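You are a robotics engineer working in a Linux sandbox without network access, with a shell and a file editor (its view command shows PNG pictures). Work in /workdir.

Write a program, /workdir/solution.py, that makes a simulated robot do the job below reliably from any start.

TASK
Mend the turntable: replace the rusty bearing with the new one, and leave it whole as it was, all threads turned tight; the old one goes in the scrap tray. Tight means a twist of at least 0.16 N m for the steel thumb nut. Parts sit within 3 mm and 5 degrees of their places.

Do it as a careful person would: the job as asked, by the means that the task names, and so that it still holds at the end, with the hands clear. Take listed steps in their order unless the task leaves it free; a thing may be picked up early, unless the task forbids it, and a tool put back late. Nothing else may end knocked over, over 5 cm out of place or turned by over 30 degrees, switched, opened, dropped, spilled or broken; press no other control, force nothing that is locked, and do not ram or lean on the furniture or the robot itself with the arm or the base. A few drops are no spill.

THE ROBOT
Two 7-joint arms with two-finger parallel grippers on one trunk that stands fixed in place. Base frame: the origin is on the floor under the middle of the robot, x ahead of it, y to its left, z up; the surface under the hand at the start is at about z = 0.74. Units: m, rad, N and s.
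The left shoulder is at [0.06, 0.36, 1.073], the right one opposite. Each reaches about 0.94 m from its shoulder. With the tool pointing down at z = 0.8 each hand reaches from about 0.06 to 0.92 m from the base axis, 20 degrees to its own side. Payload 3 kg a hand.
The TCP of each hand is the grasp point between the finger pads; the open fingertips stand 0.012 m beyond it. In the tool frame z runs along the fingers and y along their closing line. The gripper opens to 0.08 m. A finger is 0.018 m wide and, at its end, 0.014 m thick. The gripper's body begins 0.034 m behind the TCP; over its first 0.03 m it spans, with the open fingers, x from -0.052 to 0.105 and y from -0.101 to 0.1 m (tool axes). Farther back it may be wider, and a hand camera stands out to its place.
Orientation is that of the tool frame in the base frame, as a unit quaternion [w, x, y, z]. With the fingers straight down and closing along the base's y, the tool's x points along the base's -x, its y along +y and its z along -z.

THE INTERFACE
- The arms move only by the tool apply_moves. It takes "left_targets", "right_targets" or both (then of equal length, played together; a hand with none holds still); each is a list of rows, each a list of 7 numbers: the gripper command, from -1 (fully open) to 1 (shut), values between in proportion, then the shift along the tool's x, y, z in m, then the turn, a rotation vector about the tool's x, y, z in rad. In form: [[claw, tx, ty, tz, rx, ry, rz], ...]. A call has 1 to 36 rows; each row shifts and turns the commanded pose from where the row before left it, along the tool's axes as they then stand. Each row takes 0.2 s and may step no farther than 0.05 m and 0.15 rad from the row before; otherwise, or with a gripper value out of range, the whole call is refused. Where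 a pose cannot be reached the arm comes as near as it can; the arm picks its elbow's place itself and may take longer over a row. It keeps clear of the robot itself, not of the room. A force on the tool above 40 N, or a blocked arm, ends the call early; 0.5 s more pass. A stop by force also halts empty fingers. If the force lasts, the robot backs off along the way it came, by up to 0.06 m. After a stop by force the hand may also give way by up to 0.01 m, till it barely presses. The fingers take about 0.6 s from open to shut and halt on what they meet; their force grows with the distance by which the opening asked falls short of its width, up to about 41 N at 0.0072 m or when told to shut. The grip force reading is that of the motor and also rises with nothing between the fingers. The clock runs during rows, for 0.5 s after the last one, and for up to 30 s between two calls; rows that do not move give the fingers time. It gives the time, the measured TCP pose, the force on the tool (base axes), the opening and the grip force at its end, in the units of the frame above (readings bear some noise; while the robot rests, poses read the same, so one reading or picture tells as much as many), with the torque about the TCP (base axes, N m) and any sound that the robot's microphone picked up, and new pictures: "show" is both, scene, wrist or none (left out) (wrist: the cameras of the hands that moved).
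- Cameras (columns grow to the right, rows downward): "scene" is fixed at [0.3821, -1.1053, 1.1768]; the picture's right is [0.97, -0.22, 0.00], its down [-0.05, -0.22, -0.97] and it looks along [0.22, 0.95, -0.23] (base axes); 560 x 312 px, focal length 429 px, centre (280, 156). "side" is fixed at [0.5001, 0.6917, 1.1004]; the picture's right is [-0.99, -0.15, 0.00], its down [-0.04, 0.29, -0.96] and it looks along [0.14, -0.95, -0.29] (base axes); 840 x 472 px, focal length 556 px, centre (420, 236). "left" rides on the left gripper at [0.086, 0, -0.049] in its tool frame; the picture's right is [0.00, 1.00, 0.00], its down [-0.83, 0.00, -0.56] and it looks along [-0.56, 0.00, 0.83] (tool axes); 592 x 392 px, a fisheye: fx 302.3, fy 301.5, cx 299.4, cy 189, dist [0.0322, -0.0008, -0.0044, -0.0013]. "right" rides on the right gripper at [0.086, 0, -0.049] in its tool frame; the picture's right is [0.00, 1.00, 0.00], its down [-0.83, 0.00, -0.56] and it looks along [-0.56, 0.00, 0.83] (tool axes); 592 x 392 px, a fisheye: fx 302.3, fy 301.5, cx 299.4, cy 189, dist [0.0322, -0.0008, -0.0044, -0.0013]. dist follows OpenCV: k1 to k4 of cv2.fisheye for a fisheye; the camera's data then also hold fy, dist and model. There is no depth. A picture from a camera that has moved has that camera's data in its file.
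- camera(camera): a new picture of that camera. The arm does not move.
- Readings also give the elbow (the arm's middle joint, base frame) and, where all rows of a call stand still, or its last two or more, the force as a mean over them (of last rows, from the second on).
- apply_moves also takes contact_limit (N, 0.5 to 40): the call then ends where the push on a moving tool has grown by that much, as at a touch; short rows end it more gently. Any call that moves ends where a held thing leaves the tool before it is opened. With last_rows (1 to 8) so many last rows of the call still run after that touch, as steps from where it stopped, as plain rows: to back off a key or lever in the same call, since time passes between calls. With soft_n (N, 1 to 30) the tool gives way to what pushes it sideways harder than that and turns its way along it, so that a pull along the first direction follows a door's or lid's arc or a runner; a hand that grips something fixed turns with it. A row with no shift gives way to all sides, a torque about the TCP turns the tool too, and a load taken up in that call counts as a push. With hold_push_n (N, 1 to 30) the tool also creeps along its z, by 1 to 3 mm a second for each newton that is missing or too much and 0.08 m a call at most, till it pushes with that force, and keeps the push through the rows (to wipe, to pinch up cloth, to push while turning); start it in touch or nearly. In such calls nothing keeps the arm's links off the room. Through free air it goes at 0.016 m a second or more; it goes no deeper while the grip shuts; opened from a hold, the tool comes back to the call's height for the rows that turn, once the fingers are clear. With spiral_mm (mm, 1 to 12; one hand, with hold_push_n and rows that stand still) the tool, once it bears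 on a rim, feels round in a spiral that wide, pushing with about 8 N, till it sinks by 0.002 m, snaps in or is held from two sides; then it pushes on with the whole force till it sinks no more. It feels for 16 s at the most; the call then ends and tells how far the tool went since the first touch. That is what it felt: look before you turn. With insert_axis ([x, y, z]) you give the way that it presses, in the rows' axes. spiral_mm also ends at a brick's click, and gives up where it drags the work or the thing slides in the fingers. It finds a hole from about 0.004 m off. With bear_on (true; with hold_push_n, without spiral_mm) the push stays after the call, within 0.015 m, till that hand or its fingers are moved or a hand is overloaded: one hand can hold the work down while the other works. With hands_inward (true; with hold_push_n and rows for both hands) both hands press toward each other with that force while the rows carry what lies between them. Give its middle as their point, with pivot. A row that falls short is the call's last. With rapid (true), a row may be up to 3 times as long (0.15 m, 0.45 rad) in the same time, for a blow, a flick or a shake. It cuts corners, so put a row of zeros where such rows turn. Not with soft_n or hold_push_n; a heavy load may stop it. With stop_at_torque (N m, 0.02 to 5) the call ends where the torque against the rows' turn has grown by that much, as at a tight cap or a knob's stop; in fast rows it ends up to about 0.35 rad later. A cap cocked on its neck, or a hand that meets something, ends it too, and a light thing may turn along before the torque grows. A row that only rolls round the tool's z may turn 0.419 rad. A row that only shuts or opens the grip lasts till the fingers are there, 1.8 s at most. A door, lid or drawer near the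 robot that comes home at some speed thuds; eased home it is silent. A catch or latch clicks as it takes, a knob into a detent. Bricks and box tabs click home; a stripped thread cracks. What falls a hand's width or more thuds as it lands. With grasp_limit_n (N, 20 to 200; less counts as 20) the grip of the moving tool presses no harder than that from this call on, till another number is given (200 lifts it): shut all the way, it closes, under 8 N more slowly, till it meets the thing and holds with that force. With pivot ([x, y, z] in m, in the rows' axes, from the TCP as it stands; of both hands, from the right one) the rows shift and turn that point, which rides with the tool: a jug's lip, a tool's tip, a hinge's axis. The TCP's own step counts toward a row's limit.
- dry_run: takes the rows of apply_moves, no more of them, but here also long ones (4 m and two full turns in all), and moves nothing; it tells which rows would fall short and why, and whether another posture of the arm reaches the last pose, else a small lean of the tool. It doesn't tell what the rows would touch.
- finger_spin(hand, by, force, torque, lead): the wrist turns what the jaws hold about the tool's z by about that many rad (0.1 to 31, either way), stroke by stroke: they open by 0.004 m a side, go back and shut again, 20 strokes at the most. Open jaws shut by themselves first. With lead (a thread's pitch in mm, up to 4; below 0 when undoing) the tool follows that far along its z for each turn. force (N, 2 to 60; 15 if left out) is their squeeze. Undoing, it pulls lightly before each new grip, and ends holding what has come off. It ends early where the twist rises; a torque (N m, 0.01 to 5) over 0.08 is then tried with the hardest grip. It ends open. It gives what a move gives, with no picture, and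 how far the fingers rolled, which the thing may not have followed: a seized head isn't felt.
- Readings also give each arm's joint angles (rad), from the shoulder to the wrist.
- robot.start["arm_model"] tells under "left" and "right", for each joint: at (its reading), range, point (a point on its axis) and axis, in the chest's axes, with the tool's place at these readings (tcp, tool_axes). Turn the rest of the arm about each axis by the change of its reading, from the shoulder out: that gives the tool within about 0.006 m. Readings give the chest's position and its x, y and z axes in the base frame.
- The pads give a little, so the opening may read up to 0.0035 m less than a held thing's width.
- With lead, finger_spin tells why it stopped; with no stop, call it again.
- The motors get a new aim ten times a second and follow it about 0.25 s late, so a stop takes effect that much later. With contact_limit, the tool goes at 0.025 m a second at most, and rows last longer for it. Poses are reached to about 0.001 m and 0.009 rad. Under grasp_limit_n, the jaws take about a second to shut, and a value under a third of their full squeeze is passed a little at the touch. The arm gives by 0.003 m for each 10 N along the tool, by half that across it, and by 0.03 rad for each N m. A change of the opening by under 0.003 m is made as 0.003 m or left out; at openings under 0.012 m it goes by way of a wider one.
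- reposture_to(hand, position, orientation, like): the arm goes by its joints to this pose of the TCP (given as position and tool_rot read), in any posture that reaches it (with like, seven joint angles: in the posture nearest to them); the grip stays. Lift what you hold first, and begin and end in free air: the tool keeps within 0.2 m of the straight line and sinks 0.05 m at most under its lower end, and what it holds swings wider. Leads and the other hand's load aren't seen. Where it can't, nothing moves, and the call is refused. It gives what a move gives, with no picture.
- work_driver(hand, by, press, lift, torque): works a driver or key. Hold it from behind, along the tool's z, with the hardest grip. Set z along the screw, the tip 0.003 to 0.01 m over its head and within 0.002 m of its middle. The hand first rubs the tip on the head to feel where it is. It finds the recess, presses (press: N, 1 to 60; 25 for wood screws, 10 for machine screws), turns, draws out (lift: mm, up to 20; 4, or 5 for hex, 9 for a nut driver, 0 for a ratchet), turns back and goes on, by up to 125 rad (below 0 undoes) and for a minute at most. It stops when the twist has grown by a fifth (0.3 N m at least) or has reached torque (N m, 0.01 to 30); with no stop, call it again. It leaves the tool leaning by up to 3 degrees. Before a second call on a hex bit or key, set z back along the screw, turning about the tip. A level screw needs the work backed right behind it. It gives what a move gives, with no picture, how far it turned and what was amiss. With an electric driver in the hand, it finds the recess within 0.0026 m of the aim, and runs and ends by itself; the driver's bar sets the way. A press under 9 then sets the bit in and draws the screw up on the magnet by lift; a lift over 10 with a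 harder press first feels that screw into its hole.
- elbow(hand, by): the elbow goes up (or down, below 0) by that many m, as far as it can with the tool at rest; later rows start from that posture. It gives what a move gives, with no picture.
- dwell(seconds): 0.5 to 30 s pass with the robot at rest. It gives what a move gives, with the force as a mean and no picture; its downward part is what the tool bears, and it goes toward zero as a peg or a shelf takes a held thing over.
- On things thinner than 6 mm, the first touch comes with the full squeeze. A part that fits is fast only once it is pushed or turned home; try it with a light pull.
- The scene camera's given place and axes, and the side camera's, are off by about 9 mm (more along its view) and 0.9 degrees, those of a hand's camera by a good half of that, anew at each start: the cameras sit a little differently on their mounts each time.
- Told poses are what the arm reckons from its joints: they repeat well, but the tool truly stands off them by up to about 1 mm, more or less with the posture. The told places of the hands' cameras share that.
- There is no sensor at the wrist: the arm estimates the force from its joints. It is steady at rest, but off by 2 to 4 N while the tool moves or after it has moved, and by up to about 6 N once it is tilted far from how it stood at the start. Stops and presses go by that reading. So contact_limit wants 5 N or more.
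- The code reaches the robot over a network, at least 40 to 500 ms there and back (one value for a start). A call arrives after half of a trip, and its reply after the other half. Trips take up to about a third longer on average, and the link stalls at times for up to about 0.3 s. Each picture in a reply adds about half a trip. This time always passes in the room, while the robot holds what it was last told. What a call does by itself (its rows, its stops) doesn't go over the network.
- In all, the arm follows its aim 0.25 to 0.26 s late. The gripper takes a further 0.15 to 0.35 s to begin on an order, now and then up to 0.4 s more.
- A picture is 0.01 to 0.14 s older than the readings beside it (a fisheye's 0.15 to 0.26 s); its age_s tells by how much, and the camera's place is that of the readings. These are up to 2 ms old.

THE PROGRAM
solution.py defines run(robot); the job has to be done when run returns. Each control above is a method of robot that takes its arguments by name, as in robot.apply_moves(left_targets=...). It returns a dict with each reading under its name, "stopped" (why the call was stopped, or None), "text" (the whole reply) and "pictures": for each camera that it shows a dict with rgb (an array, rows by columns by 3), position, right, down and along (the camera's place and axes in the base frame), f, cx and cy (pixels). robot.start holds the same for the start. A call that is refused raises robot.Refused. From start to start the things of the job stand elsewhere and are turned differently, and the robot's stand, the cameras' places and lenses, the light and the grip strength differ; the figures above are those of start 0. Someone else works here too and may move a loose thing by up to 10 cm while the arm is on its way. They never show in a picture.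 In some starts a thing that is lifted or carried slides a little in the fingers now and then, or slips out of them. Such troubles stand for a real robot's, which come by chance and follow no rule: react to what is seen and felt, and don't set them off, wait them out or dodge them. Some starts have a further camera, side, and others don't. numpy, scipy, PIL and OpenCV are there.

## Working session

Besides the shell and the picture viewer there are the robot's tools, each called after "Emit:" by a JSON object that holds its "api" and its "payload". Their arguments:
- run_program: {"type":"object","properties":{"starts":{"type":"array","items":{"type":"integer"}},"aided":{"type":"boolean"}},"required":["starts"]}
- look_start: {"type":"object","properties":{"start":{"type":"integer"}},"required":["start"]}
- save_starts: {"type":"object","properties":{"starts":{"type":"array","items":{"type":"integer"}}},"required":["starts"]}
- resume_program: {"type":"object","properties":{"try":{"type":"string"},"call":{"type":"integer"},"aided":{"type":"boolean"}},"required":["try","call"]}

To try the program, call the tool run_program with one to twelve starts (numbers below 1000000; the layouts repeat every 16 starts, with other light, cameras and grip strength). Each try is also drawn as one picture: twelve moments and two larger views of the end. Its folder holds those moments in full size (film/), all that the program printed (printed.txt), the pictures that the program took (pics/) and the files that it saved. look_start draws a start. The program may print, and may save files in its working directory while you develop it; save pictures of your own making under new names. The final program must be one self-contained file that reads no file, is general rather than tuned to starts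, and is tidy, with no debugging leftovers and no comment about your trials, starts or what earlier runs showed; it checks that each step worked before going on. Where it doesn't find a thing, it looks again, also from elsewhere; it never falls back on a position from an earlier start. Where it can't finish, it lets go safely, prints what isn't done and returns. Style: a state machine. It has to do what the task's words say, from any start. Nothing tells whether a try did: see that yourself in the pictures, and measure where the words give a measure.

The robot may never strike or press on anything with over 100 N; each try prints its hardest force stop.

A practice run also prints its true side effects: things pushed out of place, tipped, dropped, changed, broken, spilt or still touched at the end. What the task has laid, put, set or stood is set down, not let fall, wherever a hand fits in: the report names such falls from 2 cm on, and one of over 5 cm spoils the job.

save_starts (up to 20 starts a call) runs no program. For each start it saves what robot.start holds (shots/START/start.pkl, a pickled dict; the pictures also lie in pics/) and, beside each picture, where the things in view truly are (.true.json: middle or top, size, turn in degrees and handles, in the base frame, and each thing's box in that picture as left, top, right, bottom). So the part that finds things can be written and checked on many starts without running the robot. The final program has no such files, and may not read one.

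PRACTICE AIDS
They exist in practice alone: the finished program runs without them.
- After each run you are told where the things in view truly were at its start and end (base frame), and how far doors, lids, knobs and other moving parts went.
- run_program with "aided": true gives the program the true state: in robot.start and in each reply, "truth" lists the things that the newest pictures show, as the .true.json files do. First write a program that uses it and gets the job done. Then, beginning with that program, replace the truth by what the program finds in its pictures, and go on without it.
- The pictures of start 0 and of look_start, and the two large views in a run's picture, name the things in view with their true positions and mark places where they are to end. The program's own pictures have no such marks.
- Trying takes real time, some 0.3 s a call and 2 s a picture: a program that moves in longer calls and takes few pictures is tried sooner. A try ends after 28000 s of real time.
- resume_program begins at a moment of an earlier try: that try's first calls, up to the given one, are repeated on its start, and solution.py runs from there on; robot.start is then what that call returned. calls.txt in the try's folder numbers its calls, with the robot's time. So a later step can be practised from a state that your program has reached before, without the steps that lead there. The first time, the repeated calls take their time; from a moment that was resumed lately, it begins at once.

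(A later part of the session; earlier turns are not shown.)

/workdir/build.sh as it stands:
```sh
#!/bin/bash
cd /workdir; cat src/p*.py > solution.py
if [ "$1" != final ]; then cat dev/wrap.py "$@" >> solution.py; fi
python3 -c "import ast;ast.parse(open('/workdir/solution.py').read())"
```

```bash
cd /workdir && sed -n '421,$p' src/p5_job.py; cat dev/wrap.py dev/e12.py
```

```text
    # ---- states

    def survey(self):
        """Find the turntable, the trays and the bare parts of the table."""
        self.use(self.hand)
        self.find_base()
        self.fitter = self.nearest(self.base)
        self.use(self.fitter)
        for looked, shift in enumerate(((-0.06, 0.13), (-0.06, -0.13), (0.08, 0.2), (0.08, -0.2), (-0.15, 0.0))):
            if looked < 2 or len(self.trays) < 2:
                self.overviews.append(self.hand.look_down_on(self.base[:2] + shift, LOOKOUT))
                self.sight_trays(self.overviews[-1])
        if len(self.trays) < 2:
            raise Setback("a tray is not to be seen")
        self.floor = Floor(self.overviews, self.base, self.blocks())
        self.loose[NEW] = Pose(at_height(self.trays["green"], TRAY_FLOOR + NEW.height / 2), UP)
        return self.next_state()

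    def unscrew(self):
        """Run the nut up to the end of its thread, where it rests loose."""
        z = NUT.seat + NUT.height
        self.turn_nut(THREAD_TURNS + 0.7, z, *self.come_round_nut(z))
        self.nut_engaged = False
        self.leave_nut()
        return self.next_state()

    def take_off(self):
        """Lift the top part off the spindle."""
        self.use(self.fitter)
        hand, part = self.hand, self.stack[-1]
        hand.set_opening(jaws_for(part))
        if not self.tops_stack(part):
            self.lose(self.stack.pop(), self.base)
            raise Setback(f"the {part.name} is not on top of the stack")
        hand.move(at_height(self.base, HOVER))
        self.close_on(part, rest_height(part) + GRIP_HEIGHT)
        self.stack.pop()
        self.cap_home = False
        if not hand.ease_to(HOVER, 15):
            self.let_go(jaws_for(part))
            self.nut_engaged |= part is NUT
            raise Setback(f"the {part.name} does not come off")
        self.check_hold()
        return self.next_state()

    def park(self):
        """Set the held part down on a bare place of the mat, within reach of the hand that takes it next."""
        part, lean = self.held, LEAN if self.release_lean is None else self.release_lean
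        spot = self.free_spot(part, lean)
        self.set_down(spot, self.approach(self.hand, spot, jaws_for(part), part, WORK_ANGLES, lean)[0], lean, jaws_for(part))
        return self.next_state()

    def scrap(self):
        """Set the rusty bearing down in the middle of the scrap tray."""
        hand, opening = self.hand, RUSTY.diameter + 0.008
        aim = at_height(self.trays["red"], TRAY_FLOOR + GRIP_HEIGHT)
        yaw, _ = self.approach(hand, aim, opening, RUSTY)
        hand.travel(at_height(aim, HOVER) - 0.05 * heading(yaw), yaw, rest=2)
        if "red" not in self.sight_trays(hand.look()) and "red" not in self.sight_trays(hand.look_down_on(aim, LOOKOUT, 0.1)):
            raise Setback("the scrap tray is not to be seen")
        if gap(self.trays["red"], aim) < 0.008:
            self.set_down(self.trays["red"], yaw, LEAN, opening)
        return self.next_state()

    def fetch(self):
        """Pick up the loose part that is due next, looking at it from high and from low on the way."""
        part = WHOLE[len(self.stack)] if self.in_scrap(RUSTY) else RUSTY
        point = self.loose[part].centre + UP * (GRIP_HEIGHT - part.height / 2)
        self.use(next((hand for hand in [self.taker(part)] + self.hands if hand.work_yaws(point)), self.nearest(point)))
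        hand = self.hand
        opening = jaws_for(part) if self.ground_at(point) == TABLE else part.diameter + 0.012
        yaw, room = self.approach(hand, point, opening, part)
        print("     room", part.name, round(room * 1e3, 1)) if room < ROOM else 0
        if yaw is None:
            self.lose(part, point)
            raise Setback(f"the {part.name} is out of reach")
        hand.set_opening(opening)
        hand.travel(at_height(point, HOVER), yaw, rest=2)
        view = hand.look()
        if part is NEW:
            self.sight_trays(view)
        if not self.sight_part(view, part, point, 0.015) and not self.sight_part(view, part, point, 0.13):
            self.lose(part, point)
        elif gap(self.loose[part].centre, point) < 0.005:
            if room < -0.002:
                self.awkward = part
                return self.rescue
            hand.move(at_height(self.loose[part].centre, point[2] + 0.035), rest=2)
            if self.sight_part(hand.look(), part, point, 0.008):
                hand.move(at_height(self.loose[part].centre, point[2] + 0.02))
                self.close_on(part, point[2])
                hand.lift_to(HOVER)
                self.check_hold()
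        return self.next_state()

    def fit(self):
        """Thread the held part on to the spindle, down to its seat; press the cap on till it snaps."""
        hand, part = self.hand, self.held
        view = self.hover()
        self.check_hold()
        hand.move(hand.point + at_height(self.base, 0) - at_height(self.sight_held(view), 0) - UP * 0.003)
        hand.heard = ""
        self.lower_to_seat()
        for force in (14, 20, 26):
            if part is CAP and "snap" not in hand.heard:
                hand.push_down(force)
        print("     cap", hand.heard) if part is CAP else 0
        self.cap_home = part is CAP
        self.let_go(jaws_for(part))
        return self.next_state()

    def tighten(self):
        """Run the nut down, tighten it, and measure the twist that it takes."""
        z = NUT.seat + NUT.height + (0.0 if self.nut_engaged else NUT_FREE_RISE)
        low, high = self.come_round_nut(z)
        if not self.nut_engaged:
            self.nut_engaged = True
            self.turn_nut(0.25 - THREAD_TURNS, z, high, low)
        self.nut_tight = any(self.twist_tight(high) for _ in range(14))
        self.leave_nut()
        if not self.nut_tight:
            raise Setback("the nut has not come down tight")
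        return self.next_state()

    def check_stack(self):
        """See whether the part that left the fingers over the turntable is on the spindle."""
        part = next(iter(self.lost))
        self.use(self.fitter)
        if not self.tops_stack(part):
            return self.search
        self.stack.append(part)
        del self.lost[part]
        return self.next_state()

    def search(self):
        """Find a part that has fallen or been moved: look from high up, then closely wherever a trace of it shows."""
        part, near = next(iter(self.lost.items()))
        print(f"Looking for the {part.name}.")
        self.hand.set_opening(0.08)
        checked = []
        lookouts = [(near, HOVER + 0.08, 0.15)] + [(self.base[:2] + 0.15 * heading(angle)[:2], LOOKOUT, 0.25) for angle in (2.4, 3.9, 5.5, 0.8)]
        for centre, z, half in lookouts + [(near, LOOKOUT, 0.3)]:
            found = traces(self.hand.look_down_on(centre, z, 0.08), part, centre, half)
            for place in [place for place in found if self.floor.at(self.floor.off_clutter, place) > 0 and not self.is_other(part, place)][:3]:
                able = [hand for hand in [self.hand] + self.hands if hand.work_yaws(place)]
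                if able and all(gap(place, old) > 0.02 for old in checked):
                    checked.append(place)
                    self.use(able[0])
                    if self.sight_fallen(part, place):
                        del self.lost[part]
                        centre, axis = self.loose[part]
                        if axis[2] < 0.97 or centre[2] > TRAY_FLOOR + part.height / 2 + 0.004:
                            self.awkward = part
                        return self.next_state()
        print(f"The {part.name} is nowhere to be seen.")
        return self.give_up

    def rescue(self):
        """Pick up a part that lies tilted, on top of something or hemmed in, so that it can be set down flat."""
        part, self.awkward = self.awkward, None
        pose, opening = self.loose[part], min(0.08, part.diameter + 0.012)
        self.lose(part, pose.centre)

        def merit(grasp):
            room = self.room_at(grasp.point, grasp.yaw, grasp.lean, opening, part)
            return min(room, 0.002) + 0.1 * room - 0.003 * max(grasp.residue, 0.4) + 0.0005 * (grasp.hand is self.hand) - 0.05 * gap(grasp.point, pose.centre) - 0.05 * grasp.point[2]

        grasp = max((grasp for hand in self.hands for grasp in fallen_grasps(hand, part, pose)), key=merit, default=None)
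        if grasp is None:
            raise Setback(f"the {part.name} is out of reach")
        print("     grasp", grasp.hand.name, ((grasp.point - pose.centre) * 1e3).round(), np.round([grasp.hand.side * (grasp.yaw - grasp.hand.yaw_at(grasp.point, 0)), *grasp[3:]], 3), round(1e3 * self.room_at(grasp.point, grasp.yaw, grasp.lean, opening, part), 1))
        self.use(grasp.hand)
        self.hand.set_opening(opening)
        self.hand.travel(at_height(grasp.point, HOVER + 0.02), grasp.yaw, grasp.lean)
        self.hand.move(at_height(grasp.point, HOVER))
        self.close_on(part, grasp.point[2])
        del self.lost[part]
        self.release_lean, self.grip_height = grasp.release_lean, grasp.grip_height
        self.hand.lift_to(HOVER + 0.02, step=0.015)
        self.check_hold()
        return self.next_state()

    def inspect(self):
        """See that the rusty bearing lies in the scrap tray, and take the hands away."""
        view = self.hand.look_down_on(self.trays["red"], HOVER + 0.05)
        self.sight_trays(view)
        if not self.sight_part(view, RUSTY, self.trays["red"], 0.04) or not self.in_scrap(RUSTY):
            self.lose(RUSTY, self.trays["red"])
            raise Setback("the rusty bearing is not in the scrap tray")
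        self.hand.withdraw()
        print("The turntable is mended.")

    def regroup(self):
        """After a setback: back off and take a fresh look."""
        self.back_off()
        if self.hand.strained:
            self.hand.untangle()
        if self.floor is None:
            return self.survey
        if not self.held and not self.lost:
            self.sight_trays(self.find_base())
            if not self.fitter.work_yaws(at_height(self.base, RUSTY.seat + GRIP_HEIGHT)):
                self.fitter = self.nearest(self.base)
        return self.next_state()

    def give_up(self):
        """Set down what is held, take the hand away and tell what is left to do."""
        with suppress(*self.troubles):
            self.back_off()
            if self.held:
                self.park()
        with suppress(*self.troubles):
            if self.held:
                self.hand.ease_to(TABLE + self.grip_height)
                self.let_go(jaws_for(self.held))
            self.hand.withdraw()
        left = [f"fit the {part.name}" for part in WHOLE if part not in self.stack or RUSTY in self.stack]
        left += ["tighten the nut"] * (not self.nut_tight) + ["press the cap on"] * (not self.cap_home)
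        left += ["put the rusty bearing in the scrap tray"] * (not self.in_scrap(RUSTY))
        print("Not done: " + (", ".join(left) or "the last check") + ".")


def run(robot):
    Job(robot).run()


# ---- practice recorder (not part of the final program)
import pickle as _pk, traceback as _tb, sys as _sys
class _Rec:
    def __init__(s, robot):
        s._r=robot; s.start=robot.start; s.Refused=robot.Refused; s.log=[]; s.truth={}; s.tag=''; s.clock=0; s.job=None; s.lines=[]
        s._note('start',{},robot.start)
    def _note(s,name,k,r):
        for t in r.get('truth') or []: s.truth[t['name']]=t
        e={a:b for a,b in r.items() if a!='pictures'}
        e['pictures']={c:{**{a:b for a,b in p.items() if a!='rgb'},'png':cv2.imencode('.png',p['rgb'][:,:,::-1])[1]} for c,p in (r.get('pictures') or {}).items()}
        f=_sys._getframe(2); names=[]
        while f is not None and f.f_code.co_name!='run': names.append(f.f_code.co_name); f=f.f_back
        tag='/'.join(n for n in names[::-1] if n not in('look','send','<lambda>'))
        j=s.job
        if j is not None:
            e['job']=dict(held=j.held and j.held.name,stack=[p.name for p in j.stack],base=j.base,trays=dict(j.trays),loose={p.name:tuple(v) for p,v in j.loose.items()},mount={h.name:h.mount for h in j.hands},point={h.name:h.point for h in j.hands})
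        s.log.append((name,k,e,tag)); s.clock=r.get('clock',s.clock)
        ex=[x[:150] for x in r.get('text','').split('\n') if ('heard' in x or 'left the tool' in x or 'out of reach' in x or '40 N' in x or 'slid' in x or 'blocked' in x or 'spiral' in x)]
        if ex: _say('       #%d t=%.0f %s %s'%(len(s.log)-1,s.clock,tag,ex))
    def __getattr__(s,name):
        f=getattr(s._r,name)
        def call(**k):
            r=f(**k); s._note(name,k,r); return r
        return call
_print=print
def _say(*a):
    REC.lines.append(' '.join(map(str,a)))
def print(*a):
    t=' '.join(map(str,a))
    if not t.startswith(' '): t='#%d t=%.0f %s'%(len(REC.log)-1,REC.clock,t); _print(t[:170])
    _say(t)
def run(robot):
    global REC
    REC=_Rec(robot)
    try:
        REC.job=Job(REC)
        if 'PREPARE' in globals(): PREPARE(REC.job)
        REC.job.run()
    except Exception: print(_tb.format_exc()[-160:]); _say(_tb.format_exc())
    finally:
        _pk.dump(REC.log,open('log.pkl','wb')); open('notes.txt','w').write('\n'.join(REC.lines)+'\n')

def PREPARE(job):
    rng=np.random.default_rng(int(abs(job.hands[0].point.sum())*1e6)%100000+SEED)
    count=Counter(); plan={}
    def wrap(hand):
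        plain=hand.play
        def play(rows,**options):
            moving=len(rows)>2 and np.abs(np.array(rows)[:,1:4]).sum()>0.03 and 'hold_push_n' not in options
            part=job.held
            if part is not None and moving and job.release_lean is None and count[part]<1 and count['all']<MAXDROPS and rng.random()<CHANCE.get(part.name,CHANCE['else']):
                k=rng.integers(2,len(rows)+1); rows=[list(r) for r in rows[:k]]
                for r in rows[-3:]: r[0]=1-(part.diameter+0.004)/0.04
                plain(rows,**options); plain([[1-(part.diameter+0.004)/0.04,0,0,0,0,0,0]]); plain([[1,0,0,0,0,0,0]]); hand.resync()
                count[part]+=1; count['all']+=1
                raise Setback('induced drop of %s at %s'%(part.name,hand.point.round(3)))
            return plain(rows,**options)
        hand.play=play
    for hand in job.hands: wrap(hand)
    plain=job.sight_fallen
    def sight_fallen(part,point):
        r=plain(part,point); t=REC.truth[part.name]; print('        truly',t['centre'],t['tilt']); return r
    job.sight_fallen=sight_fallen
SEED=0; MAXDROPS=4; CHANCE={'red dust cap':0.35,'brass sleeve':0.2,'else':0.07}
```

```bash
cd /workdir && ./build.sh dev/e12.py && wc -l solution.py
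```

```text
1435 solution.py
```

Emit:
{"api": "run_program", "payload": {"starts": [0,1,2,3,4,5], "aided": true}}

```text
start 0: the program ran to its end; ended at 688 s after 412 calls; force stops 0; side effects: none; picture: runs/022_start0/film.png
truly, at the start (base frame, m): turntable base middle [0.719, -0.003, 0.802], turned -146.0 degrees; new bearing middle [0.629, 0.206, 0.75], turned -61.0 degrees; black index disc middle [0.719, -0.003, 0.791], turned -146.0 degrees; brass sleeve middle [0.719, -0.003, 0.807], turned -146.0 degrees; white platter middle [0.719, -0.003, 0.822], turned -146.0 degrees; blue collar middle [0.719, -0.003, 0.833], turned -146.0 degrees; steel thumb nut middle [0.719, -0.003, 0.847], turned -146.0 degrees; red dust cap middle [0.719, -0.003, 0.863], turned -146.0 degrees; rusty bearing middle [0.719, -0.003, 0.778], turned -146.0 degrees; turn scrap top [0.705, -0.151, 0.744], turned -73.0 degrees; folded teal t-shirt middle [0.555, -0.364, 0.771], turned -89.0 degrees; folded teal t-shirt middle [0.565, -0.36, 0.75], turned -91.0 degrees; trophy middle [0.715, -0.29, 0.766], turned -90.0 degrees; gift box middle [0.765, -0.4, 0.76], turned -90.0 degrees; medal middle [0.785, -0.29, 0.749], turned -86.0 degrees; scrap tray middle [0.705, -0.151, 0.748], turned -73.0 degrees
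truly, at the end (base frame, m): turntable base middle [0.719, -0.003, 0.802], turned -146.0 degrees; new bearing middle [0.72, -0.003, 0.778], turned 162.0 degrees; black index disc middle [0.72, -0.003, 0.791], turned -145.0 degrees; brass sleeve middle [0.72, -0.003, 0.807], turned -145.0 degrees; white platter middle [0.72, -0.004, 0.822], turned -141.0 degrees; blue collar middle [0.72, -0.003, 0.833], turned -145.0 degrees; steel thumb nut middle [0.719, -0.003, 0.847], turned 102.0 degrees; red dust cap middle [0.719, -0.003, 0.863], turned -5.0 degrees; rusty bearing middle [0.705, -0.149, 0.75], turned -22.0 degrees; turn scrap top [0.705, -0.151, 0.744], turned -73.0 degrees; red oil dropper middle [0.503, 0.55, 0.771], turned -90.0 degrees; blue dropper cap middle [0.452, 0.55, 0.751], turned -90.0 degrees; yellow tension key middle [0.555, 0.55, 0.763], turned -90.0 degrees; folded teal t-shirt middle [0.555, -0.364, 0.771], turned -89.0 degrees; cube care case middle [0.58, 0.4, 0.752], turned -90.0 degrees; green tin lid middle [0.613, 0.55, 0.745], turned -90.0 degrees
#32 t=56 Setback in 'park': induced drop of red dust cap at [ 0.617 -0.043  0.892]
#33 t=57 Looking for the red dust cap.
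#77 t=142 Looking for the red dust cap.
#96 t=176 Looking for the red dust cap.
#401 t=668 Setback in 'check_stack': the right hand did not get where it was sent (out of reach)
#412 t=688 The turntable is mended.

start 1: the program ran to its end; ended at 2041 s after 1029 calls; force stops 0; side effects: none; picture: runs/022_start1/film.png
truly, at the start (base frame, m): turntable base middle [0.626, -0.013, 0.802], turned -114.0 degrees; new bearing middle [0.655, 0.157, 0.75], turned -112.0 degrees; black index disc middle [0.626, -0.013, 0.791], turned -114.0 degrees; brass sleeve middle [0.626, -0.013, 0.807], turned -114.0 degrees; white platter middle [0.626, -0.013, 0.822], turned -114.0 degrees; blue collar middle [0.626, -0.013, 0.833], turned -114.0 degrees; steel thumb nut middle [0.626, -0.013, 0.847], turned -114.0 degrees; red dust cap middle [0.626, -0.013, 0.863], turned -114.0 degrees; rusty bearing middle [0.626, -0.013, 0.778], turned -114.0 degrees; turn scrap top [0.676, -0.212, 0.744], turned -53.0 degrees; spares tray middle [0.655, 0.157, 0.748], turned -112.0 degrees; folded teal t-shirt middle [0.555, -0.414, 0.771], turned -89.0 degrees; cube care case middle [0.58, 0.35, 0.752], turned -90.0 degrees; folded teal t-shirt middle [0.565, -0.41, 0.75], turned -91.0 degrees; orange cloth middle [0.811, 0.286, 0.755], its own corners [[0.779, 0.386, 0.741], [0.813, 0.312, 0.741], [0.888, 0.224, 0.741], [0.857, 0.325, 0.742]], 27% lying open; scrap tray middle [0.676, -0.212, 0.748], turned -53.0 degrees
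truly, at the end (base frame, m): turntable base middle [0.626, -0.013, 0.802], turned -114.0 degrees; new bearing middle [0.627, -0.013, 0.778], turned 116.0 degrees; black index disc middle [0.627, -0.013, 0.791], turned -119.0 degrees; brass sleeve middle [0.627, -0.013, 0.807], turned 23.0 degrees; white platter middle [0.626, -0.013, 0.822], turned -148.0 degrees; blue collar middle [0.626, -0.013, 0.833], turned -48.0 degrees; steel thumb nut middle [0.627, -0.013, 0.846], turned -140.0 degrees; red dust cap middle [0.514, -0.006, 0.748], turned -142.0 degrees; rusty bearing middle [0.677, -0.211, 0.75], turned -131.0 degrees; turn scrap top [0.676, -0.211, 0.744], turned -53.0 degrees; red oil dropper middle [0.503, 0.5, 0.771], turned -90.0 degrees; blue dropper cap middle [0.452, 0.5, 0.751], turned -90.0 degrees; yellow tension key middle [0.555, 0.5, 0.763], turned -90.0 degrees; folded teal t-shirt middle [0.555, -0.414, 0.771], turned -89.0 degrees; folded teal t-shirt middle [0.565, -0.41, 0.75], turned -91.0 degrees; green tin lid middle [0.613, 0.5, 0.745], turned -90.0 degrees
#34 t=62 Setback in 'park': induced drop of red dust cap at [ 0.536 -0.013  0.769]
#36 t=69 Looking for the red dust cap.
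#102 t=193 Setback in 'park': induced drop of steel thumb nut at [ 0.586 -0.041  0.892]
#105 t=196 Looking for the steel thumb nut.
#125 t=245 Looking for the steel thumb nut.
#146 t=290 Looking for the steel thumb nut.
#176 t=344 Setback in 'take_off': induced drop of white platter at [ 0.625 -0.013  0.863]
#227 t=435 Setback in 'take_off': induced drop of rusty bearing at [ 0.626 -0.013  0.854]
#254 t=482 Setback in 'fetch': the right hand did not get where it was sent (stopped in row 5 (right hand): the arm was blocked; the commanded pose is now th)
#315 t=597 Looking for the brass sleeve.
#399 t=715 Setback in 'tighten': the fingers did not close on the nut
#496 t=916 Setback in 'tighten': the nut has not come down tight
#568 t=1082 Setback in 'tighten': the nut has not come down tight
#652 t=1261 Setback in 'tighten': the nut has not come down tight
#772 t=1484 Setback in 'tighten': the nut has not come down tight
#868 t=1676 Setback in 'tighten': the nut has not come down tight
#952 t=1859 Setback in 'tighten': the nut has not come down tight
#1024 t=2031 Setback in 'tighten': the nut has not come down tight
#1029 t=2041 Not done: fit the red dust cap, tighten the nut, press the cap on.

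start 2: the program ran to its end; ended at 2095 s after 1048 calls; force stops 0; side effects: none; picture: runs/022_start2/film.png
truly, at the start (base frame, m): turntable base middle [0.738, 0.047, 0.802], turned -84.0 degrees; new bearing middle [0.713, 0.243, 0.75], turned -113.0 degrees; black index disc middle [0.738, 0.047, 0.791], turned -84.0 degrees; brass sleeve middle [0.738, 0.047, 0.807], turned -84.0 degrees; white platter middle [0.738, 0.047, 0.822], turned -84.0 degrees; blue collar middle [0.738, 0.047, 0.833], turned -84.0 degrees; steel thumb nut middle [0.738, 0.047, 0.847], turned -84.0 degrees; red dust cap middle [0.738, 0.047, 0.863], turned -84.0 degrees; rusty bearing middle [0.738, 0.047, 0.778], turned -84.0 degrees; turn scrap top [0.671, -0.107, 0.744], turned -117.0 degrees; folded teal t-shirt middle [0.605, -0.314, 0.771], turned -89.0 degrees; spares tray middle [0.713, 0.243, 0.748], turned -113.0 degrees; folded teal t-shirt middle [0.615, -0.31, 0.75], turned -91.0 degrees; trophy middle [0.765, -0.24, 0.766], turned -90.0 degrees; scrap tray middle [0.671, -0.107, 0.748], turned -117.0 degrees; cube care case middle [0.63, 0.45, 0.752], turned -90.0 degrees
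truly, at the end (base frame, m): turntable base middle [0.738, 0.047, 0.802], turned -84.0 degrees; new bearing middle [0.738, 0.048, 0.778], turned -131.0 degrees; black index disc middle [0.738, 0.047, 0.791], turned -73.0 degrees; brass sleeve middle [0.737, 0.047, 0.807], turned -90.0 degrees; white platter middle [0.737, 0.047, 0.822], turned 159.0 degrees; blue collar middle [0.738, 0.048, 0.833], turned 163.0 degrees; steel thumb nut middle [0.737, 0.047, 0.846], turned -41.0 degrees; red dust cap middle [0.648, 0.067, 0.748], turned -86.0 degrees; rusty bearing middle [0.673, -0.107, 0.75], turned -112.0 degrees; turn scrap top [0.672, -0.107, 0.744], turned -117.0 degrees; blue dropper cap middle [0.502, 0.6, 0.751], turned -90.0 degrees; red oil dropper middle [0.553, 0.6, 0.771], turned -90.0 degrees; yellow tension key middle [0.605, 0.6, 0.763], turned -90.0 degrees; cube care case middle [0.63, 0.45, 0.752], turned -90.0 degrees
#91 t=188 Setback in 'park': induced drop of steel thumb nut at [0.691 0.027 0.891]
#94 t=191 Looking for the steel thumb nut.
#136 t=270 Setback in 'take_off': induced drop of brass sleeve at [0.736 0.046 0.867]
#296 t=546 Setback in 'tighten': the fingers did not close on the nut
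#395 t=764 Setback in 'tighten': the nut has not come down tight
#491 t=976 Setback in 'tighten': the nut has not come down tight
#563 t=1161 Setback in 'tighten': the nut has not come down tight
#683 t=1391 Setback in 'tighten': the nut has not come down tight
#815 t=1637 Setback in 'tighten': the nut has not come down tight
#947 t=1883 Setback in 'tighten': the nut has not come down tight
#1043 t=2084 Setback in 'tighten': the nut has not come down tight
#1048 t=2095 Not done: fit the red dust cap, tighten the nut, press the cap on.

start 3: the program ran to its end; ended at 688 s after 384 calls; force stops 0; side effects: none; picture: runs/022_start3/film.png
truly, at the start (base frame, m): turntable base middle [0.588, 0.1, 0.802], turned -112.0 degrees; new bearing middle [0.634, 0.263, 0.75], turned -125.0 degrees; black index disc middle [0.588, 0.1, 0.791], turned -112.0 degrees; brass sleeve middle [0.588, 0.1, 0.807], turned -112.0 degrees; white platter middle [0.588, 0.1, 0.822], turned -112.0 degrees; blue collar middle [0.588, 0.1, 0.833], turned -112.0 degrees; steel thumb nut middle [0.588, 0.1, 0.847], turned -112.0 degrees; red dust cap middle [0.588, 0.1, 0.863], turned -112.0 degrees; rusty bearing middle [0.588, 0.1, 0.778], turned -112.0 degrees; turn scrap top [0.662, -0.065, 0.744], turned -101.0 degrees; spares tray middle [0.634, 0.263, 0.748], turned -125.0 degrees; trophy middle [0.665, -0.19, 0.766], turned -90.0 degrees; folded teal t-shirt middle [0.505, -0.264, 0.771], turned -89.0 degrees; scrap tray middle [0.662, -0.065, 0.748], turned -101.0 degrees; folded teal t-shirt middle [0.515, -0.26, 0.75], turned -91.0 degrees; cube care case middle [0.53, 0.5, 0.752], turned -90.0 degrees
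truly, at the end (base frame, m): turntable base middle [0.588, 0.1, 0.802], turned -112.0 degrees; new bearing middle [0.588, 0.1, 0.778], turned -113.0 degrees; black index disc middle [0.588, 0.1, 0.791], turned -106.0 degrees; brass sleeve middle [0.588, 0.099, 0.807], turned -123.0 degrees; white platter middle [0.588, 0.1, 0.822], turned -98.0 degrees; blue collar middle [0.588, 0.1, 0.833], turned -110.0 degrees; steel thumb nut middle [0.588, 0.1, 0.847], turned 150.0 degrees; red dust cap middle [0.588, 0.1, 0.863], turned -113.0 degrees; rusty bearing middle [0.662, -0.066, 0.75], turned -128.0 degrees; turn scrap top [0.662, -0.066, 0.744], turned -101.0 degrees; red oil dropper middle [0.453, 0.65, 0.771], turned -90.0 degrees; cube care case middle [0.53, 0.5, 0.752], turned -90.0 degrees; blue dropper cap middle [0.402, 0.65, 0.751], turned -90.0 degrees; yellow tension key middle [0.505, 0.65, 0.763], turned -90.0 degrees; green tin lid middle [0.563, 0.65, 0.745], turned -90.0 degrees; big cube core middle [0.57, -0.695, 0.779], turned -90.0 degrees
#30 t=55 Setback in 'park': induced drop of red dust cap at [0.508 0.13  0.835]
#32 t=59 Looking for the red dust cap.
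#138 t=262 Setback in 'park': induced drop of brass sleeve at [0.449 0.02  0.779]
#140 t=268 Looking for the brass sleeve.
#159 t=304 Setback in 'park': induced drop of black index disc at [0.449 0.14  0.758]
#165 t=318 Looking for the black index disc.
#180 t=347 Setback in 'take_off': the held part slipped out of the fingers
#192 t=366 Setback in 'take_off': induced drop of rusty bearing at [0.589 0.1   0.8  ]
#384 t=688 The turntable is mended.

start 4: the program ran to its end; ended at 417 s after 215 calls; force stops 1, the hardest at 40 N; side effects: none; picture: runs/022_start4/film.png
truly, at the start (base frame, m): turntable base middle [0.756, 0.064, 0.802], turned -93.0 degrees; new bearing middle [0.708, 0.249, 0.75], turned -109.0 degrees; black index disc middle [0.756, 0.064, 0.791], turned -93.0 degrees; brass sleeve middle [0.756, 0.064, 0.807], turned -93.0 degrees; white platter middle [0.756, 0.064, 0.822], turned -93.0 degrees; blue collar middle [0.756, 0.064, 0.833], turned -93.0 degrees; steel thumb nut middle [0.756, 0.064, 0.847], turned -93.0 degrees; red dust cap middle [0.756, 0.064, 0.863], turned -93.0 degrees; rusty bearing middle [0.756, 0.064, 0.778], turned -93.0 degrees; turn scrap top [0.758, -0.09, 0.744], turned -88.0 degrees; folded teal t-shirt middle [0.655, -0.314, 0.771], turned -89.0 degrees; folded teal t-shirt middle [0.665, -0.31, 0.75], turned -91.0 degrees; spares tray middle [0.708, 0.249, 0.748], turned -109.0 degrees; cube care case middle [0.68, 0.45, 0.752], turned -90.0 degrees; scrap tray middle [0.758, -0.09, 0.748], turned -88.0 degrees; trophy middle [0.815, -0.24, 0.766], turned -90.0 degrees
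truly, at the end (base frame, m): turntable base middle [0.756, 0.064, 0.802], turned -93.0 degrees; new bearing middle [0.708, 0.249, 0.75], turned -109.0 degrees; black index disc middle [0.757, 0.064, 0.791], turned -93.0 degrees; brass sleeve middle [0.701, 0.07, 0.75], turned -7.0 degrees; white platter middle [0.607, 0.164, 0.746], turned -76.0 degrees; blue collar middle [0.623, 0.094, 0.745], turned -87.0 degrees; steel thumb nut middle [0.638, 0.009, 0.747], turned 85.0 degrees; red dust cap middle [0.505, 0.132, 0.748], turned 135.0 degrees; rusty bearing middle [0.757, 0.064, 0.778], turned -93.0 degrees; turn scrap top [0.758, -0.09, 0.744], turned -88.0 degrees; blue dropper cap middle [0.552, 0.6, 0.751], turned -90.0 degrees; red oil dropper middle [0.603, 0.6, 0.771], turned -90.0 degrees; yellow tension key middle [0.655, 0.6, 0.763], turned -90.0 degrees; cube care case middle [0.68, 0.45, 0.752], turned -90.0 degrees
#30 t=52 Setback in 'park': induced drop of red dust cap at [0.676 0.094 0.78 ]
#32 t=58 Looking for the red dust cap.
#98 t=181 Setback in 'park': induced drop of steel thumb nut at [0.711 0.05  0.892]
#101 t=184 Looking for the steel thumb nut.
#146 t=259 Setback in 'park': induced drop of brass sleeve at [0.588 0.054 0.771]
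#152 t=272 Setback in 'park': something lies where the brass sleeve is to go
#158 t=286 Setback in 'park': something lies where the brass sleeve is to go
#164 t=300 Setback in 'park': something lies where the brass sleeve is to go
#170 t=314 Setback in 'park': something lies where the brass sleeve is to go
#176 t=329 Setback in 'park': something lies where the brass sleeve is to go
#182 t=344 Setback in 'park': something lies where the brass sleeve is to go
#184 t=353 Setback in 'park': the held part slipped out of the fingers
#187 t=356 Looking for the brass sleeve.
#212 t=408 Setback in 'rescue': the right hand did not get where it was sent (stopped in row 15 (right hand): the force on the tool passed its limit at 40 N ()
#215 t=417 Not done: fit the new bearing, fit the black index disc, fit the brass sleeve, fit the white platter, fit the blue collar, fit the steel thumb nut, fit the red

start 5: the program ran to its end; ended at 748 s after 424 calls; force stops 0; side effects: none; picture: runs/022_start5/film.png
truly, at the start (base frame, m): turntable base middle [0.62, -0.016, 0.802], turned -46.0 degrees; new bearing middle [0.681, 0.151, 0.75], turned -110.0 degrees; black index disc middle [0.62, -0.016, 0.791], turned -46.0 degrees; brass sleeve middle [0.62, -0.016, 0.807], turned -46.0 degrees; white platter middle [0.62, -0.016, 0.822], turned -46.0 degrees; blue collar middle [0.62, -0.016, 0.833], turned -46.0 degrees; steel thumb nut middle [0.62, -0.016, 0.847], turned -46.0 degrees; red dust cap middle [0.62, -0.016, 0.863], turned -46.0 degrees; rusty bearing middle [0.62, -0.016, 0.778], turned -46.0 degrees; turn scrap top [0.658, -0.178, 0.744], turned -75.0 degrees; folded teal t-shirt middle [0.505, -0.415, 0.771], turned -89.0 degrees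; trophy middle [0.665, -0.34, 0.766], turned -90.0 degrees; folded teal t-shirt middle [0.515, -0.411, 0.75], turned -91.0 degrees; spares tray middle [0.681, 0.151, 0.748], turned -110.0 degrees; medal middle [0.735, -0.34, 0.749], turned -86.0 degrees; orange cloth middle [0.761, 0.286, 0.755], its own corners [[0.729, 0.386, 0.741], [0.763, 0.311, 0.741], [0.838, 0.224, 0.741], [0.808, 0.324, 0.742]], 27% lying open
truly, at the end (base frame, m): turntable base middle [0.62, -0.016, 0.802], turned -46.0 degrees; new bearing middle [0.62, -0.016, 0.778], turned -146.0 degrees; black index disc middle [0.62, -0.016, 0.791], turned -46.0 degrees; brass sleeve middle [0.62, -0.016, 0.807], turned -110.0 degrees; white platter middle [0.621, -0.016, 0.822], turned -46.0 degrees; blue collar middle [0.621, -0.016, 0.833], turned -46.0 degrees; steel thumb nut middle [0.62, -0.016, 0.847], turned -154.0 degrees; red dust cap middle [0.62, -0.016, 0.863], turned -21.0 degrees; rusty bearing middle [0.658, -0.175, 0.75], turned 76.0 degrees; turn scrap top [0.658, -0.178, 0.744], turned -75.0 degrees; red oil dropper middle [0.453, 0.5, 0.771], turned -90.0 degrees; blue dropper cap middle [0.402, 0.5, 0.751], turned -90.0 degrees; yellow tension key middle [0.505, 0.5, 0.763], turned -90.0 degrees; folded teal t-shirt middle [0.505, -0.415, 0.771], turned -89.0 degrees; folded teal t-shirt middle [0.515, -0.411, 0.75], turned -91.0 degrees; green tin lid middle [0.563, 0.5, 0.745], turned -90.0 degrees
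#32 t=60 Setback in 'park': induced drop of red dust cap at [ 0.567 -0.061  0.892]
#33 t=61 Looking for the red dust cap.
#55 t=107 Looking for the red dust cap.
#124 t=236 Setback in 'park': induced drop of steel thumb nut at [ 0.509 -0.046  0.758]
#130 t=250 Looking for the steel thumb nut.
#147 t=278 Setback in 'take_off': induced drop of blue collar at [ 0.619 -0.015  0.866]
#186 t=342 Setback in 'park': induced drop of brass sleeve at [ 0.505 -0.016  0.892]
#187 t=344 Looking for the brass sleeve.
#205 t=378 Looking for the brass sleeve.
#424 t=747 The turntable is mended.
```

```bash
cd /workdir; for s in 0 1 2 3 4 5; do echo "== $s"; cut -c1-190 runs/022_start$s/notes.txt | grep -v "twist" | head -70; done
```

```text
== 0
       #29 t=52 take_off/ease_to/feel_to/lift_to/move/play/play ['heard: pop']
       #30 t=54 park/set_down/travel/move/play/play ['heard: thud']
#32 t=56 Setback in 'park': induced drop of red dust cap at [ 0.617 -0.043  0.892]
#33 t=57 Looking for the red dust cap.
     fallen red dust cap [ 0.729 -0.107  0.759] 67 0.3
        truly [0.461, -0.217, 0.748] 180
     fallen red dust cap [ 0.749 -0.172  0.759] 72 0.3
        truly [0.461, -0.217, 0.748] 180
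     fallen red dust cap [ 0.658 -0.127  0.755] 77 0.29
        truly [0.461, -0.217, 0.748] 180
     fallen red dust cap [ 0.46  -0.218  0.749] 179 0.84
        truly [0.461, -0.217, 0.748] 180
     grasp right [ 0.  0. 11.] [ 4.3   -0.15   0.95   2.044  0.016] 12.0
#77 t=142 Looking for the red dust cap.
     fallen red dust cap [ 0.619 -0.042  0.75 ] 89 0.8
        truly [0.621, -0.042, 0.748] 88
     grasp right [ 0.  0. 11.] [0.63  0.    0.95  0.606 0.017] 2.1
#96 t=176 Looking for the red dust cap.
     fallen red dust cap [ 0.622 -0.044  0.75 ] 2 0.89
        truly [0.623, -0.043, 0.748] 0
     room new bearing 6.2
     held new bearing [-0.6  0.5  1.3] 0.71
     held black index disc [-0.2  0.2 -0.5] 0.75
     held brass sleeve [-0.3  0.4 -0.3] 0.75
     held white platter [-0.   0.2 -0.8] 0.78
     held blue collar [-0.1  0.4 -0.4] 0.82
     held steel thumb nut [0.4 0.4 0.5] 0.76
     held red dust cap [-0.3  0.4  0.1] 0.76
       #399 t=666 fit/push_down/play/play ['heard: snap']
     cap heard: snap
#401 t=668 Setback in 'check_stack': the right hand did not get where it was sent (out of reach)
#412 t=688 The turntable is mended.
== 1
       #29 t=56 take_off/ease_to/feel_to/lift_to/move/play/play ['heard: pop']
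#34 t=62 Setback in 'park': induced drop of red dust cap at [ 0.536 -0.013  0.769]
#36 t=69 Looking for the red dust cap.
     fallen red dust cap [ 0.513 -0.005  0.75 ] 0 0.92
        truly [0.514, -0.006, 0.748] 0
#102 t=193 Setback in 'park': induced drop of steel thumb nut at [ 0.586 -0.041  0.892]
     sits steel thumb nut 0.0
#105 t=196 Looking for the steel thumb nut.
     fallen steel thumb nut [ 0.579 -0.044  0.781] 2 0.66
        truly [0.58, -0.044, 0.779] 180
     grasp right [ 0.  0. 12.] [ 3.3   -0.15   0.     0.128  0.02 ] 3.6
     down steel thumb nut -2.1
#125 t=245 Looking for the steel thumb nut.
     fallen steel thumb nut [ 0.526 -0.082  0.749] 15 0.67
        truly [0.529, -0.082, 0.747] 179
     grasp right [0. 0. 9.] [3.301 0.    0.    0.258 0.019] 12.0
#146 t=290 Looking for the steel thumb nut.
     fallen steel thumb nut [ 0.524 -0.081  0.748] 14 0.69
        truly [0.525, -0.081, 0.747] 180
#176 t=344 Setback in 'take_off': induced drop of white platter at [ 0.625 -0.013  0.863]
#227 t=435 Setback in 'take_off': induced drop of rusty bearing at [ 0.626 -0.013  0.854]
     room new bearing 5.9
       #254 t=482 fetch/close_on/ease_to/feel_to/lift_to/move/play/play ['stopped in row 5 (right hand): the arm was blocked; the commanded pose is now the measured one']
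#254 t=482 Setback in 'fetch': the right hand did not get where it was sent (stopped in row 5 (right hand): the arm was blocked; the commanded pose is now th)
     room new bearing 5.7
     held new bearing [-1.4 -0.6  0.3] 0.79
     held black index disc [ 0.  -0.8 -1. ] 0.55
     room brass sleeve -4.6
     grasp right [ 0.  0. 10.] [3.05  0.    0.    0.    0.019] 5.2
#315 t=597 Looking for the brass sleeve.
     fallen brass sleeve [ 0.475 -0.041  0.751] 1 0.88
        truly [0.475, -0.042, 0.749] 0
     held brass sleeve [-0.  -0.6 -1.8] 0.78
     held white platter [ 0.  -0.9 -2.2] 0.69
     held blue collar [-0.  -1.  -0.8] 0.72
     held steel thumb nut [ 0.2 -0.7  0.8] 0.56
#399 t=715 Setback in 'tighten': the fingers did not close on the nut
#496 t=916 Setback in 'tighten': the nut has not come down tight
#568 t=1082 Setback in 'tighten': the nut has not come down tight
#652 t=1261 Setback in 'tighten': the nut has not come down tight
#772 t=1484 Setback in 'tighten': the nut has not come down tight
#868 t=1676 Setback in 'tighten': the nut has not come down tight
#952 t=1859 Setback in 'tighten': the nut has not come down tight
#1024 t=2031 Setback in 'tighten': the nut has not come down tight
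#1029 t=2041 Not done: fit the red dust cap, tighten the nut, press the cap on.
== 2
       #26 t=52 take_off/ease_to/feel_to/lift_to/move/play/play ['heard: pop']
#91 t=188 Setback in 'park': induced drop of steel thumb nut at [0.691 0.027 0.891]
     sits steel thumb nut 0.02
#94 t=191 Looking for the steel thumb nut.
     fallen steel thumb nut [0.615 0.061 0.748] 9 0.65
        truly [0.617, 0.062, 0.747] 180
#136 t=270 Setback in 'take_off': induced drop of brass sleeve at [0.736 0.046 0.867]
     room new bearing 5.0
     held new bearing [-0.3  0.4  0.5] 0.71
     held black index disc [-0.6  0.5 -1.3] 0.66
     held brass sleeve [ 0.4  0.4 -0.7] 0.72
     held white platter [-0.1  0.1 -2.1] 0.82
     held blue collar [-0.2  0.1 -0.7] 0.78
     held steel thumb nut [-0.7 -0.3 -0. ] 0.65
#296 t=546 Setback in 'tighten': the fingers did not close on the nut
#395 t=764 Setback in 'tighten': the nut has not come down tight
#491 t=976 Setback in 'tighten': the nut has not come down tight
#563 t=1161 Setback in 'tighten': the nut has not come down tight
#683 t=1391 Setback in 'tighten': the nut has not come down tight
#815 t=1637 Setback in 'tighten': the nut has not come down tight
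#947 t=1883 Setback in 'tighten': the nut has not come down tight
#1043 t=2084 Setback in 'tighten': the nut has not come down tight
#1048 t=2095 Not done: fit the red dust cap, tighten the nut, press the cap on.
== 3
       #26 t=50 take_off/ease_to/feel_to/lift_to/move/play/play ['heard: pop']
       #28 t=53 park/set_down/move/play/play ['heard: thud']
#30 t=55 Setback in 'park': induced drop of red dust cap at [0.508 0.13  0.835]
#32 t=59 Looking for the red dust cap.
     fallen red dust cap [0.511 0.131 0.75 ] 1 0.88
        truly [0.51, 0.13, 0.748] 0
#138 t=262 Setback in 'park': induced drop of brass sleeve at [0.449 0.02  0.779]
#140 t=268 Looking for the brass sleeve.
     fallen brass sleeve [0.449 0.019 0.75 ] 0 0.87
        truly [0.448, 0.019, 0.749] 0
#159 t=304 Setback in 'park': induced drop of black index disc at [0.449 0.14  0.758]
#165 t=318 Looking for the black index disc.
     fallen black index disc [0.451 0.141 0.748] 2 0.75
        truly [0.45, 0.141, 0.747] 0
       #180 t=347 take_off/ease_to/feel_to/lift_to/move/play/play ['stopped in row 20 (left hand): the held thing left the tool; the commanded pose is now the measured one']
#180 t=347 Setback in 'take_off': the held part slipped out of the fingers
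#192 t=366 Setback in 'take_off': induced drop of rusty bearing at [0.589 0.1   0.8  ]
     room new bearing 6.7
     held new bearing [ 0.6  0.7 -1.5] 0.76
     held black index disc [ 0.1  0.7 -0.1] 0.69
     held brass sleeve [ 0.3  0.4 -1.5] 0.75
     held white platter [ 0.4  0.7 -1.7] 0.88
     held blue collar [-0.2  0.6 -1.3] 0.82
     held steel thumb nut [-0.   0.5 -0.4] 0.77
     room red dust cap 11.6
     held red dust cap [ 0.1  1.  -0.5] 0.6
       #377 t=674 fit/push_down/play/play ['heard: snap']
     cap heard: snap
#384 t=688 The turntable is mended.
== 4
       #26 t=46 take_off/ease_to/feel_to/lift_to/move/play/play ['heard: pop']
       #28 t=49 park/set_down/move/play/play ['heard: thud']
#30 t=52 Setback in 'park': induced drop of red dust cap at [0.676 0.094 0.78 ]
#32 t=58 Looking for the red dust cap.
     fallen red dust cap [0.676 0.094 0.75 ] 0 0.9
        truly [0.676, 0.094, 0.748] 0
       #96 t=179 park/set_down/travel/move/play/play ['heard: thud']
#98 t=181 Setback in 'park': induced drop of steel thumb nut at [0.711 0.05  0.892]
     sits steel thumb nut 0.0
#101 t=184 Looking for the steel thumb nut.
     fallen steel thumb nut [0.637 0.009 0.748] 5 0.68
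        truly [0.638, 0.009, 0.747] 180
#146 t=259 Setback in 'park': induced drop of brass sleeve at [0.588 0.054 0.771]
     down brass sleeve 11.1
#152 t=272 Setback in 'park': something lies where the brass sleeve is to go
     down brass sleeve 11.4
#158 t=286 Setback in 'park': something lies where the brass sleeve is to go
     down brass sleeve 11.0
#164 t=300 Setback in 'park': something lies where the brass sleeve is to go
     down brass sleeve 10.9
#170 t=314 Setback in 'park': something lies where the brass sleeve is to go
     down brass sleeve 11.3
#176 t=329 Setback in 'park': something lies where the brass sleeve is to go
     down brass sleeve 11.1
#182 t=344 Setback in 'park': something lies where the brass sleeve is to go
       #184 t=353 park/set_down/travel/move/play/play ['heard: thud', 'stopped in row 9 (left hand): the held thing left the tool; the commanded pose is now the measured one']
#184 t=353 Setback in 'park': the held part slipped out of the fingers
     sits brass sleeve 0.0
#187 t=356 Looking for the brass sleeve.
     fallen brass sleeve [0.701 0.07  0.753] 86 0.53
        truly [0.701, 0.07, 0.75] 90
     grasp right [-1. -5.  7.] [ 2.286 -0.15   0.95   0.396  0.02 ] -19.8
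       #212 t=408 rescue/close_on/ease_to/feel_to/lift_to/move/play/play ['stops so far: 1, the hardest at 40 N', 'stopped in row 15 (right hand): the force on the tool passed its limit at 4
#212 t=408 Setback in 'rescue': the right hand did not get where it was sent (stopped in row 15 (right hand): the force on the tool passed its limit at 40 N ()
       #213 t=408 give_up/back_off/grip/play/play ['stops so far: 1, the hardest at 40 N']
       #214 t=412 give_up/back_off/ease_to/feel_to/lift_to/move/play/play ['stops so far: 1, the hardest at 40 N']
       #215 t=417 give_up/withdraw/travel/move/play/play ['stops so far: 1, the hardest at 40 N']
#215 t=417 Not done: fit the new bearing, fit the black index disc, fit the brass sleeve, fit the white platter, fit the blue collar, fit the steel thumb nut, fit the red dust cap, tighten t
== 5
       #29 t=56 take_off/ease_to/feel_to/lift_to/move/play/play ['heard: pop']
#32 t=60 Setback in 'park': induced drop of red dust cap at [ 0.567 -0.061  0.892]
#33 t=61 Looking for the red dust cap.
     fallen red dust cap [ 0.555 -0.197  0.75 ] 91 0.85
        truly [0.555, -0.198, 0.748] 90
     grasp right [ 0.  0. 11.] [ 4.764 -0.15   0.95   0.48   0.016] 12.0
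#55 t=107 Looking for the red dust cap.
     fallen red dust cap [ 0.549 -0.077  0.75 ] 1 0.89
        truly [0.55, -0.078, 0.748] 0
#124 t=236 Setback in 'park': induced drop of steel thumb nut at [ 0.509 -0.046  0.758]
#130 t=250 Looking for the steel thumb nut.
     fallen steel thumb nut [ 0.508 -0.044  0.749] 6 0.51
        truly [0.509, -0.045, 0.747] 0
#147 t=278 Setback in 'take_off': induced drop of blue collar at [ 0.619 -0.015  0.866]
       #184 t=340 park/set_down/travel/move/play/play ['heard: thud']
#186 t=342 Setback in 'park': induced drop of brass sleeve at [ 0.505 -0.016  0.892]
#187 t=344 Looking for the brass sleeve.
     fallen brass sleeve [ 0.557 -0.015  0.783] 0 0.74
        truly [0.557, -0.016, 0.781] 0
     grasp right [ 0.  0. 10.] [0.05  0.    0.    0.006 0.019] 5.0
#205 t=378 Looking for the brass sleeve.
     fallen brass sleeve [ 0.449 -0.014  0.751] 1 0.86
        truly [0.449, -0.015, 0.749] 0
     room new bearing 5.8
     held new bearing [-0.7  0.6  1.4] 0.68
     held black index disc [ 0.6  0.3 -1.4] 0.72
     held brass sleeve [ 0.2  0.4 -0.7] 0.71
     on 39.6
     held white platter [ 0.2  0.2 -1.5] 0.89
     held blue collar [ 1.2  0.5 -1.1] 0.84
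     held steel thumb nut [0.1 0.2 1.2] 0.79
     held red dust cap [-0.4  0.3 -1.2] 0.77
       #417 t=736 fit/push_down/play/play ['heard: snap']
     cap heard: snap
#424 t=747 The turntable is mended.
```

```bash
cd /workdir && cat dev/show.py; python3 dev/show.py 022_start0 396 405; python3 dev/show.py 022_start1 248 262
```

```text
import sys; sys.path.insert(0,'/workdir/dev')
from lg import *
from scipy.spatial.transform import Rotation
np.set_printoptions(precision=1,suppress=True,linewidth=220)
log=load(sys.argv[1]); a,b=int(sys.argv[2]),int(sys.argv[3]); names=sys.argv[4:]
for i in range(a,min(b+1,len(log))):
    n,k,r,tag=log[i]
    h='left' if ('left_targets' in k or k.get('hand')=='left' or k.get('camera')=='left') else 'right'
    if n=='camera':
        tr=[(t['name'],t.get('centre'),t.get('tilt')) for t in r.get('truth') or [] if any(x in t['name'] for x in names)]
        print(i,tag[-40:],'PIC',tr); continue
    rows=k.get(h+'_targets',[])
    o={x:y for x,y in k.items() if 'targets' not in x}
    w,x,y,z=r[h+'_tool_rot']; R=Rotation.from_quat([x,y,z,w]).as_matrix()
    print(i,'%.0f'%r['clock'],tag[-40:],h[0],len(rows),o if o else '',np.array(r[h+'_position'])*1e3,'lean%.1f'%np.degrees(np.arccos(-R[2,2])),'F',np.array(r[h+'_contact_force']),'op%.1f g%.0f'%(r[h+'_opening']*1e3,r[h+'_grasp_force']),(r['stopped'] or '')[:90])
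396 fit/hover PIC []
397 662 fit/move/play/play r 1  [718.7  -3.9 889.5] lean45.1 F [ 0.7 -2.5 -1.4] op14.8 g41 
398 664 r_to_seat/feel_to/lift_to/move/play/play r 4 {'contact_limit': 7} [718.9  -3.1 875.1] lean45.1 F [ 0.9 -2.6 -1. ] op14.8 g41 stopped in row 4 (right hand): the force on the tool changed by as much as was asked; the 
399 666 fit/push_down/play/play r 6 {'hold_push_n': 14, 'insert_axis': [-0.7071067811865477, 2.7755575615628914e-17, 0.7071067811865475]} [718.7  -2.9 873.8] lean45.3 F [-5.9 -6.2 14.4] op14.8 g41 
400 667 fit/let_go/grip/play/play r 1  [718.7  -3.  873.6] lean45.2 F [ 0.6 -2.3 -1.5] op33.7 g0 
401 668 tack/hover/travel/lift_to/move/play/play r 1  [719.4  -3.5 884. ] lean45.2 F [ 1.6 -1.8 -2.1] op33.7 g0 
402 669 regroup/back_off/grip/play/play r 1  [719.4  -3.5 884.8] lean45.2 F [ 1.5 -1.8 -1.9] op33.7 g0 
403 670 f/ease_to/feel_to/lift_to/move/play/play r 2 {'contact_limit': 15} [719.5  -3.5 892. ] lean45.2 F [ 1.6 -2.  -1.8] op33.7 g0 
404 672 regroup/untangle/move/play/play r 7  [ 719.9   -3.7 1080. ] lean45.1 F [ 1.4 -2.3 -1.6] op33.7 g0 
405 675 regroup/untangle r 0 {'hand': 'right', 'position': [0.5631, -0.3173, 1.0224], 'orientation': [-0.001, 0.0, 1.0, 0.0], 'like': [0.049, -0.07, 0.035, 2.285, 0.003, 0.929, 0.082]} [ 563.4 -317.8 1022.2] lean0.2 F [-0.7 -0.8 -1.5] op33.7 g0 
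248 472 fetch/travel/move/play/play r 9  [ 675.8 -211.2  922.1] lean0.2 F [0.  0.2 1.4] op43.7 g0 
249 476 fetch/travel/move/play/play r 15  [656.2 156.3 892.5] lean45.1 F [-0.2  0.7  2.4] op43.7 g0 
250 fetch PIC []
251 479 fetch/move/play/play r 6  [655.6 156.9 798.2] lean45.0 F [0.5 1.5 2.7] op43.7 g0 
252 fetch PIC []
253 480 fetch/move/play/play r 1  [656.1 155.6 783.9] lean45.2 F [-0.5  2.5  1.9] op43.7 g0 
254 482 n/ease_to/feel_to/lift_to/move/play/play r 5 {'contact_limit': 8} [656.  155.1 763.1] lean45.0 F [1.5 1.1 1.1] op43.7 g0 stopped in row 5 (right hand): the arm was blocked; the commanded pose is now the measured
255 483 regroup/back_off/grip/play/play r 1  [655.9 155.1 763.1] lean45.0 F [1.4 1.1 1.1] op43.7 g0 
256 489 f/ease_to/feel_to/lift_to/move/play/play r 26 {'contact_limit': 15} [655.8 154.9 891.4] lean45.0 F [1.2 2.2 2. ] op43.7 g0 
257 491 _base/look_down_on/travel/move/play/play r 7  [653.8 151.5 922. ] lean0.1 F [2.  2.  1.6] op43.7 g0 
258 494 _base/look_down_on/travel/move/play/play r 9  [652.5 152.5 921.7] lean0.2 F [1.9 1.6 2.2] op43.7 g0 
259 496 _base/look_down_on/travel/move/play/play r 10  [ 595.1    3.8 1080.3] lean44.7 F [0.7 2.5 0.9] op43.7 g0 
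260 regroup/find_base/look_down_on PIC []
261 500 fetch/travel/move/play/play r 7  [ 594.6    6.1 1080.6] lean0.3 F [0.2 1.2 2.8] op43.7 g0 
262 502 fetch/travel/move/play/play r 9  [ 594.9    3.9 1080.1] lean0.1 F [1.1 0.8 0.7] op43.7 g0 
```

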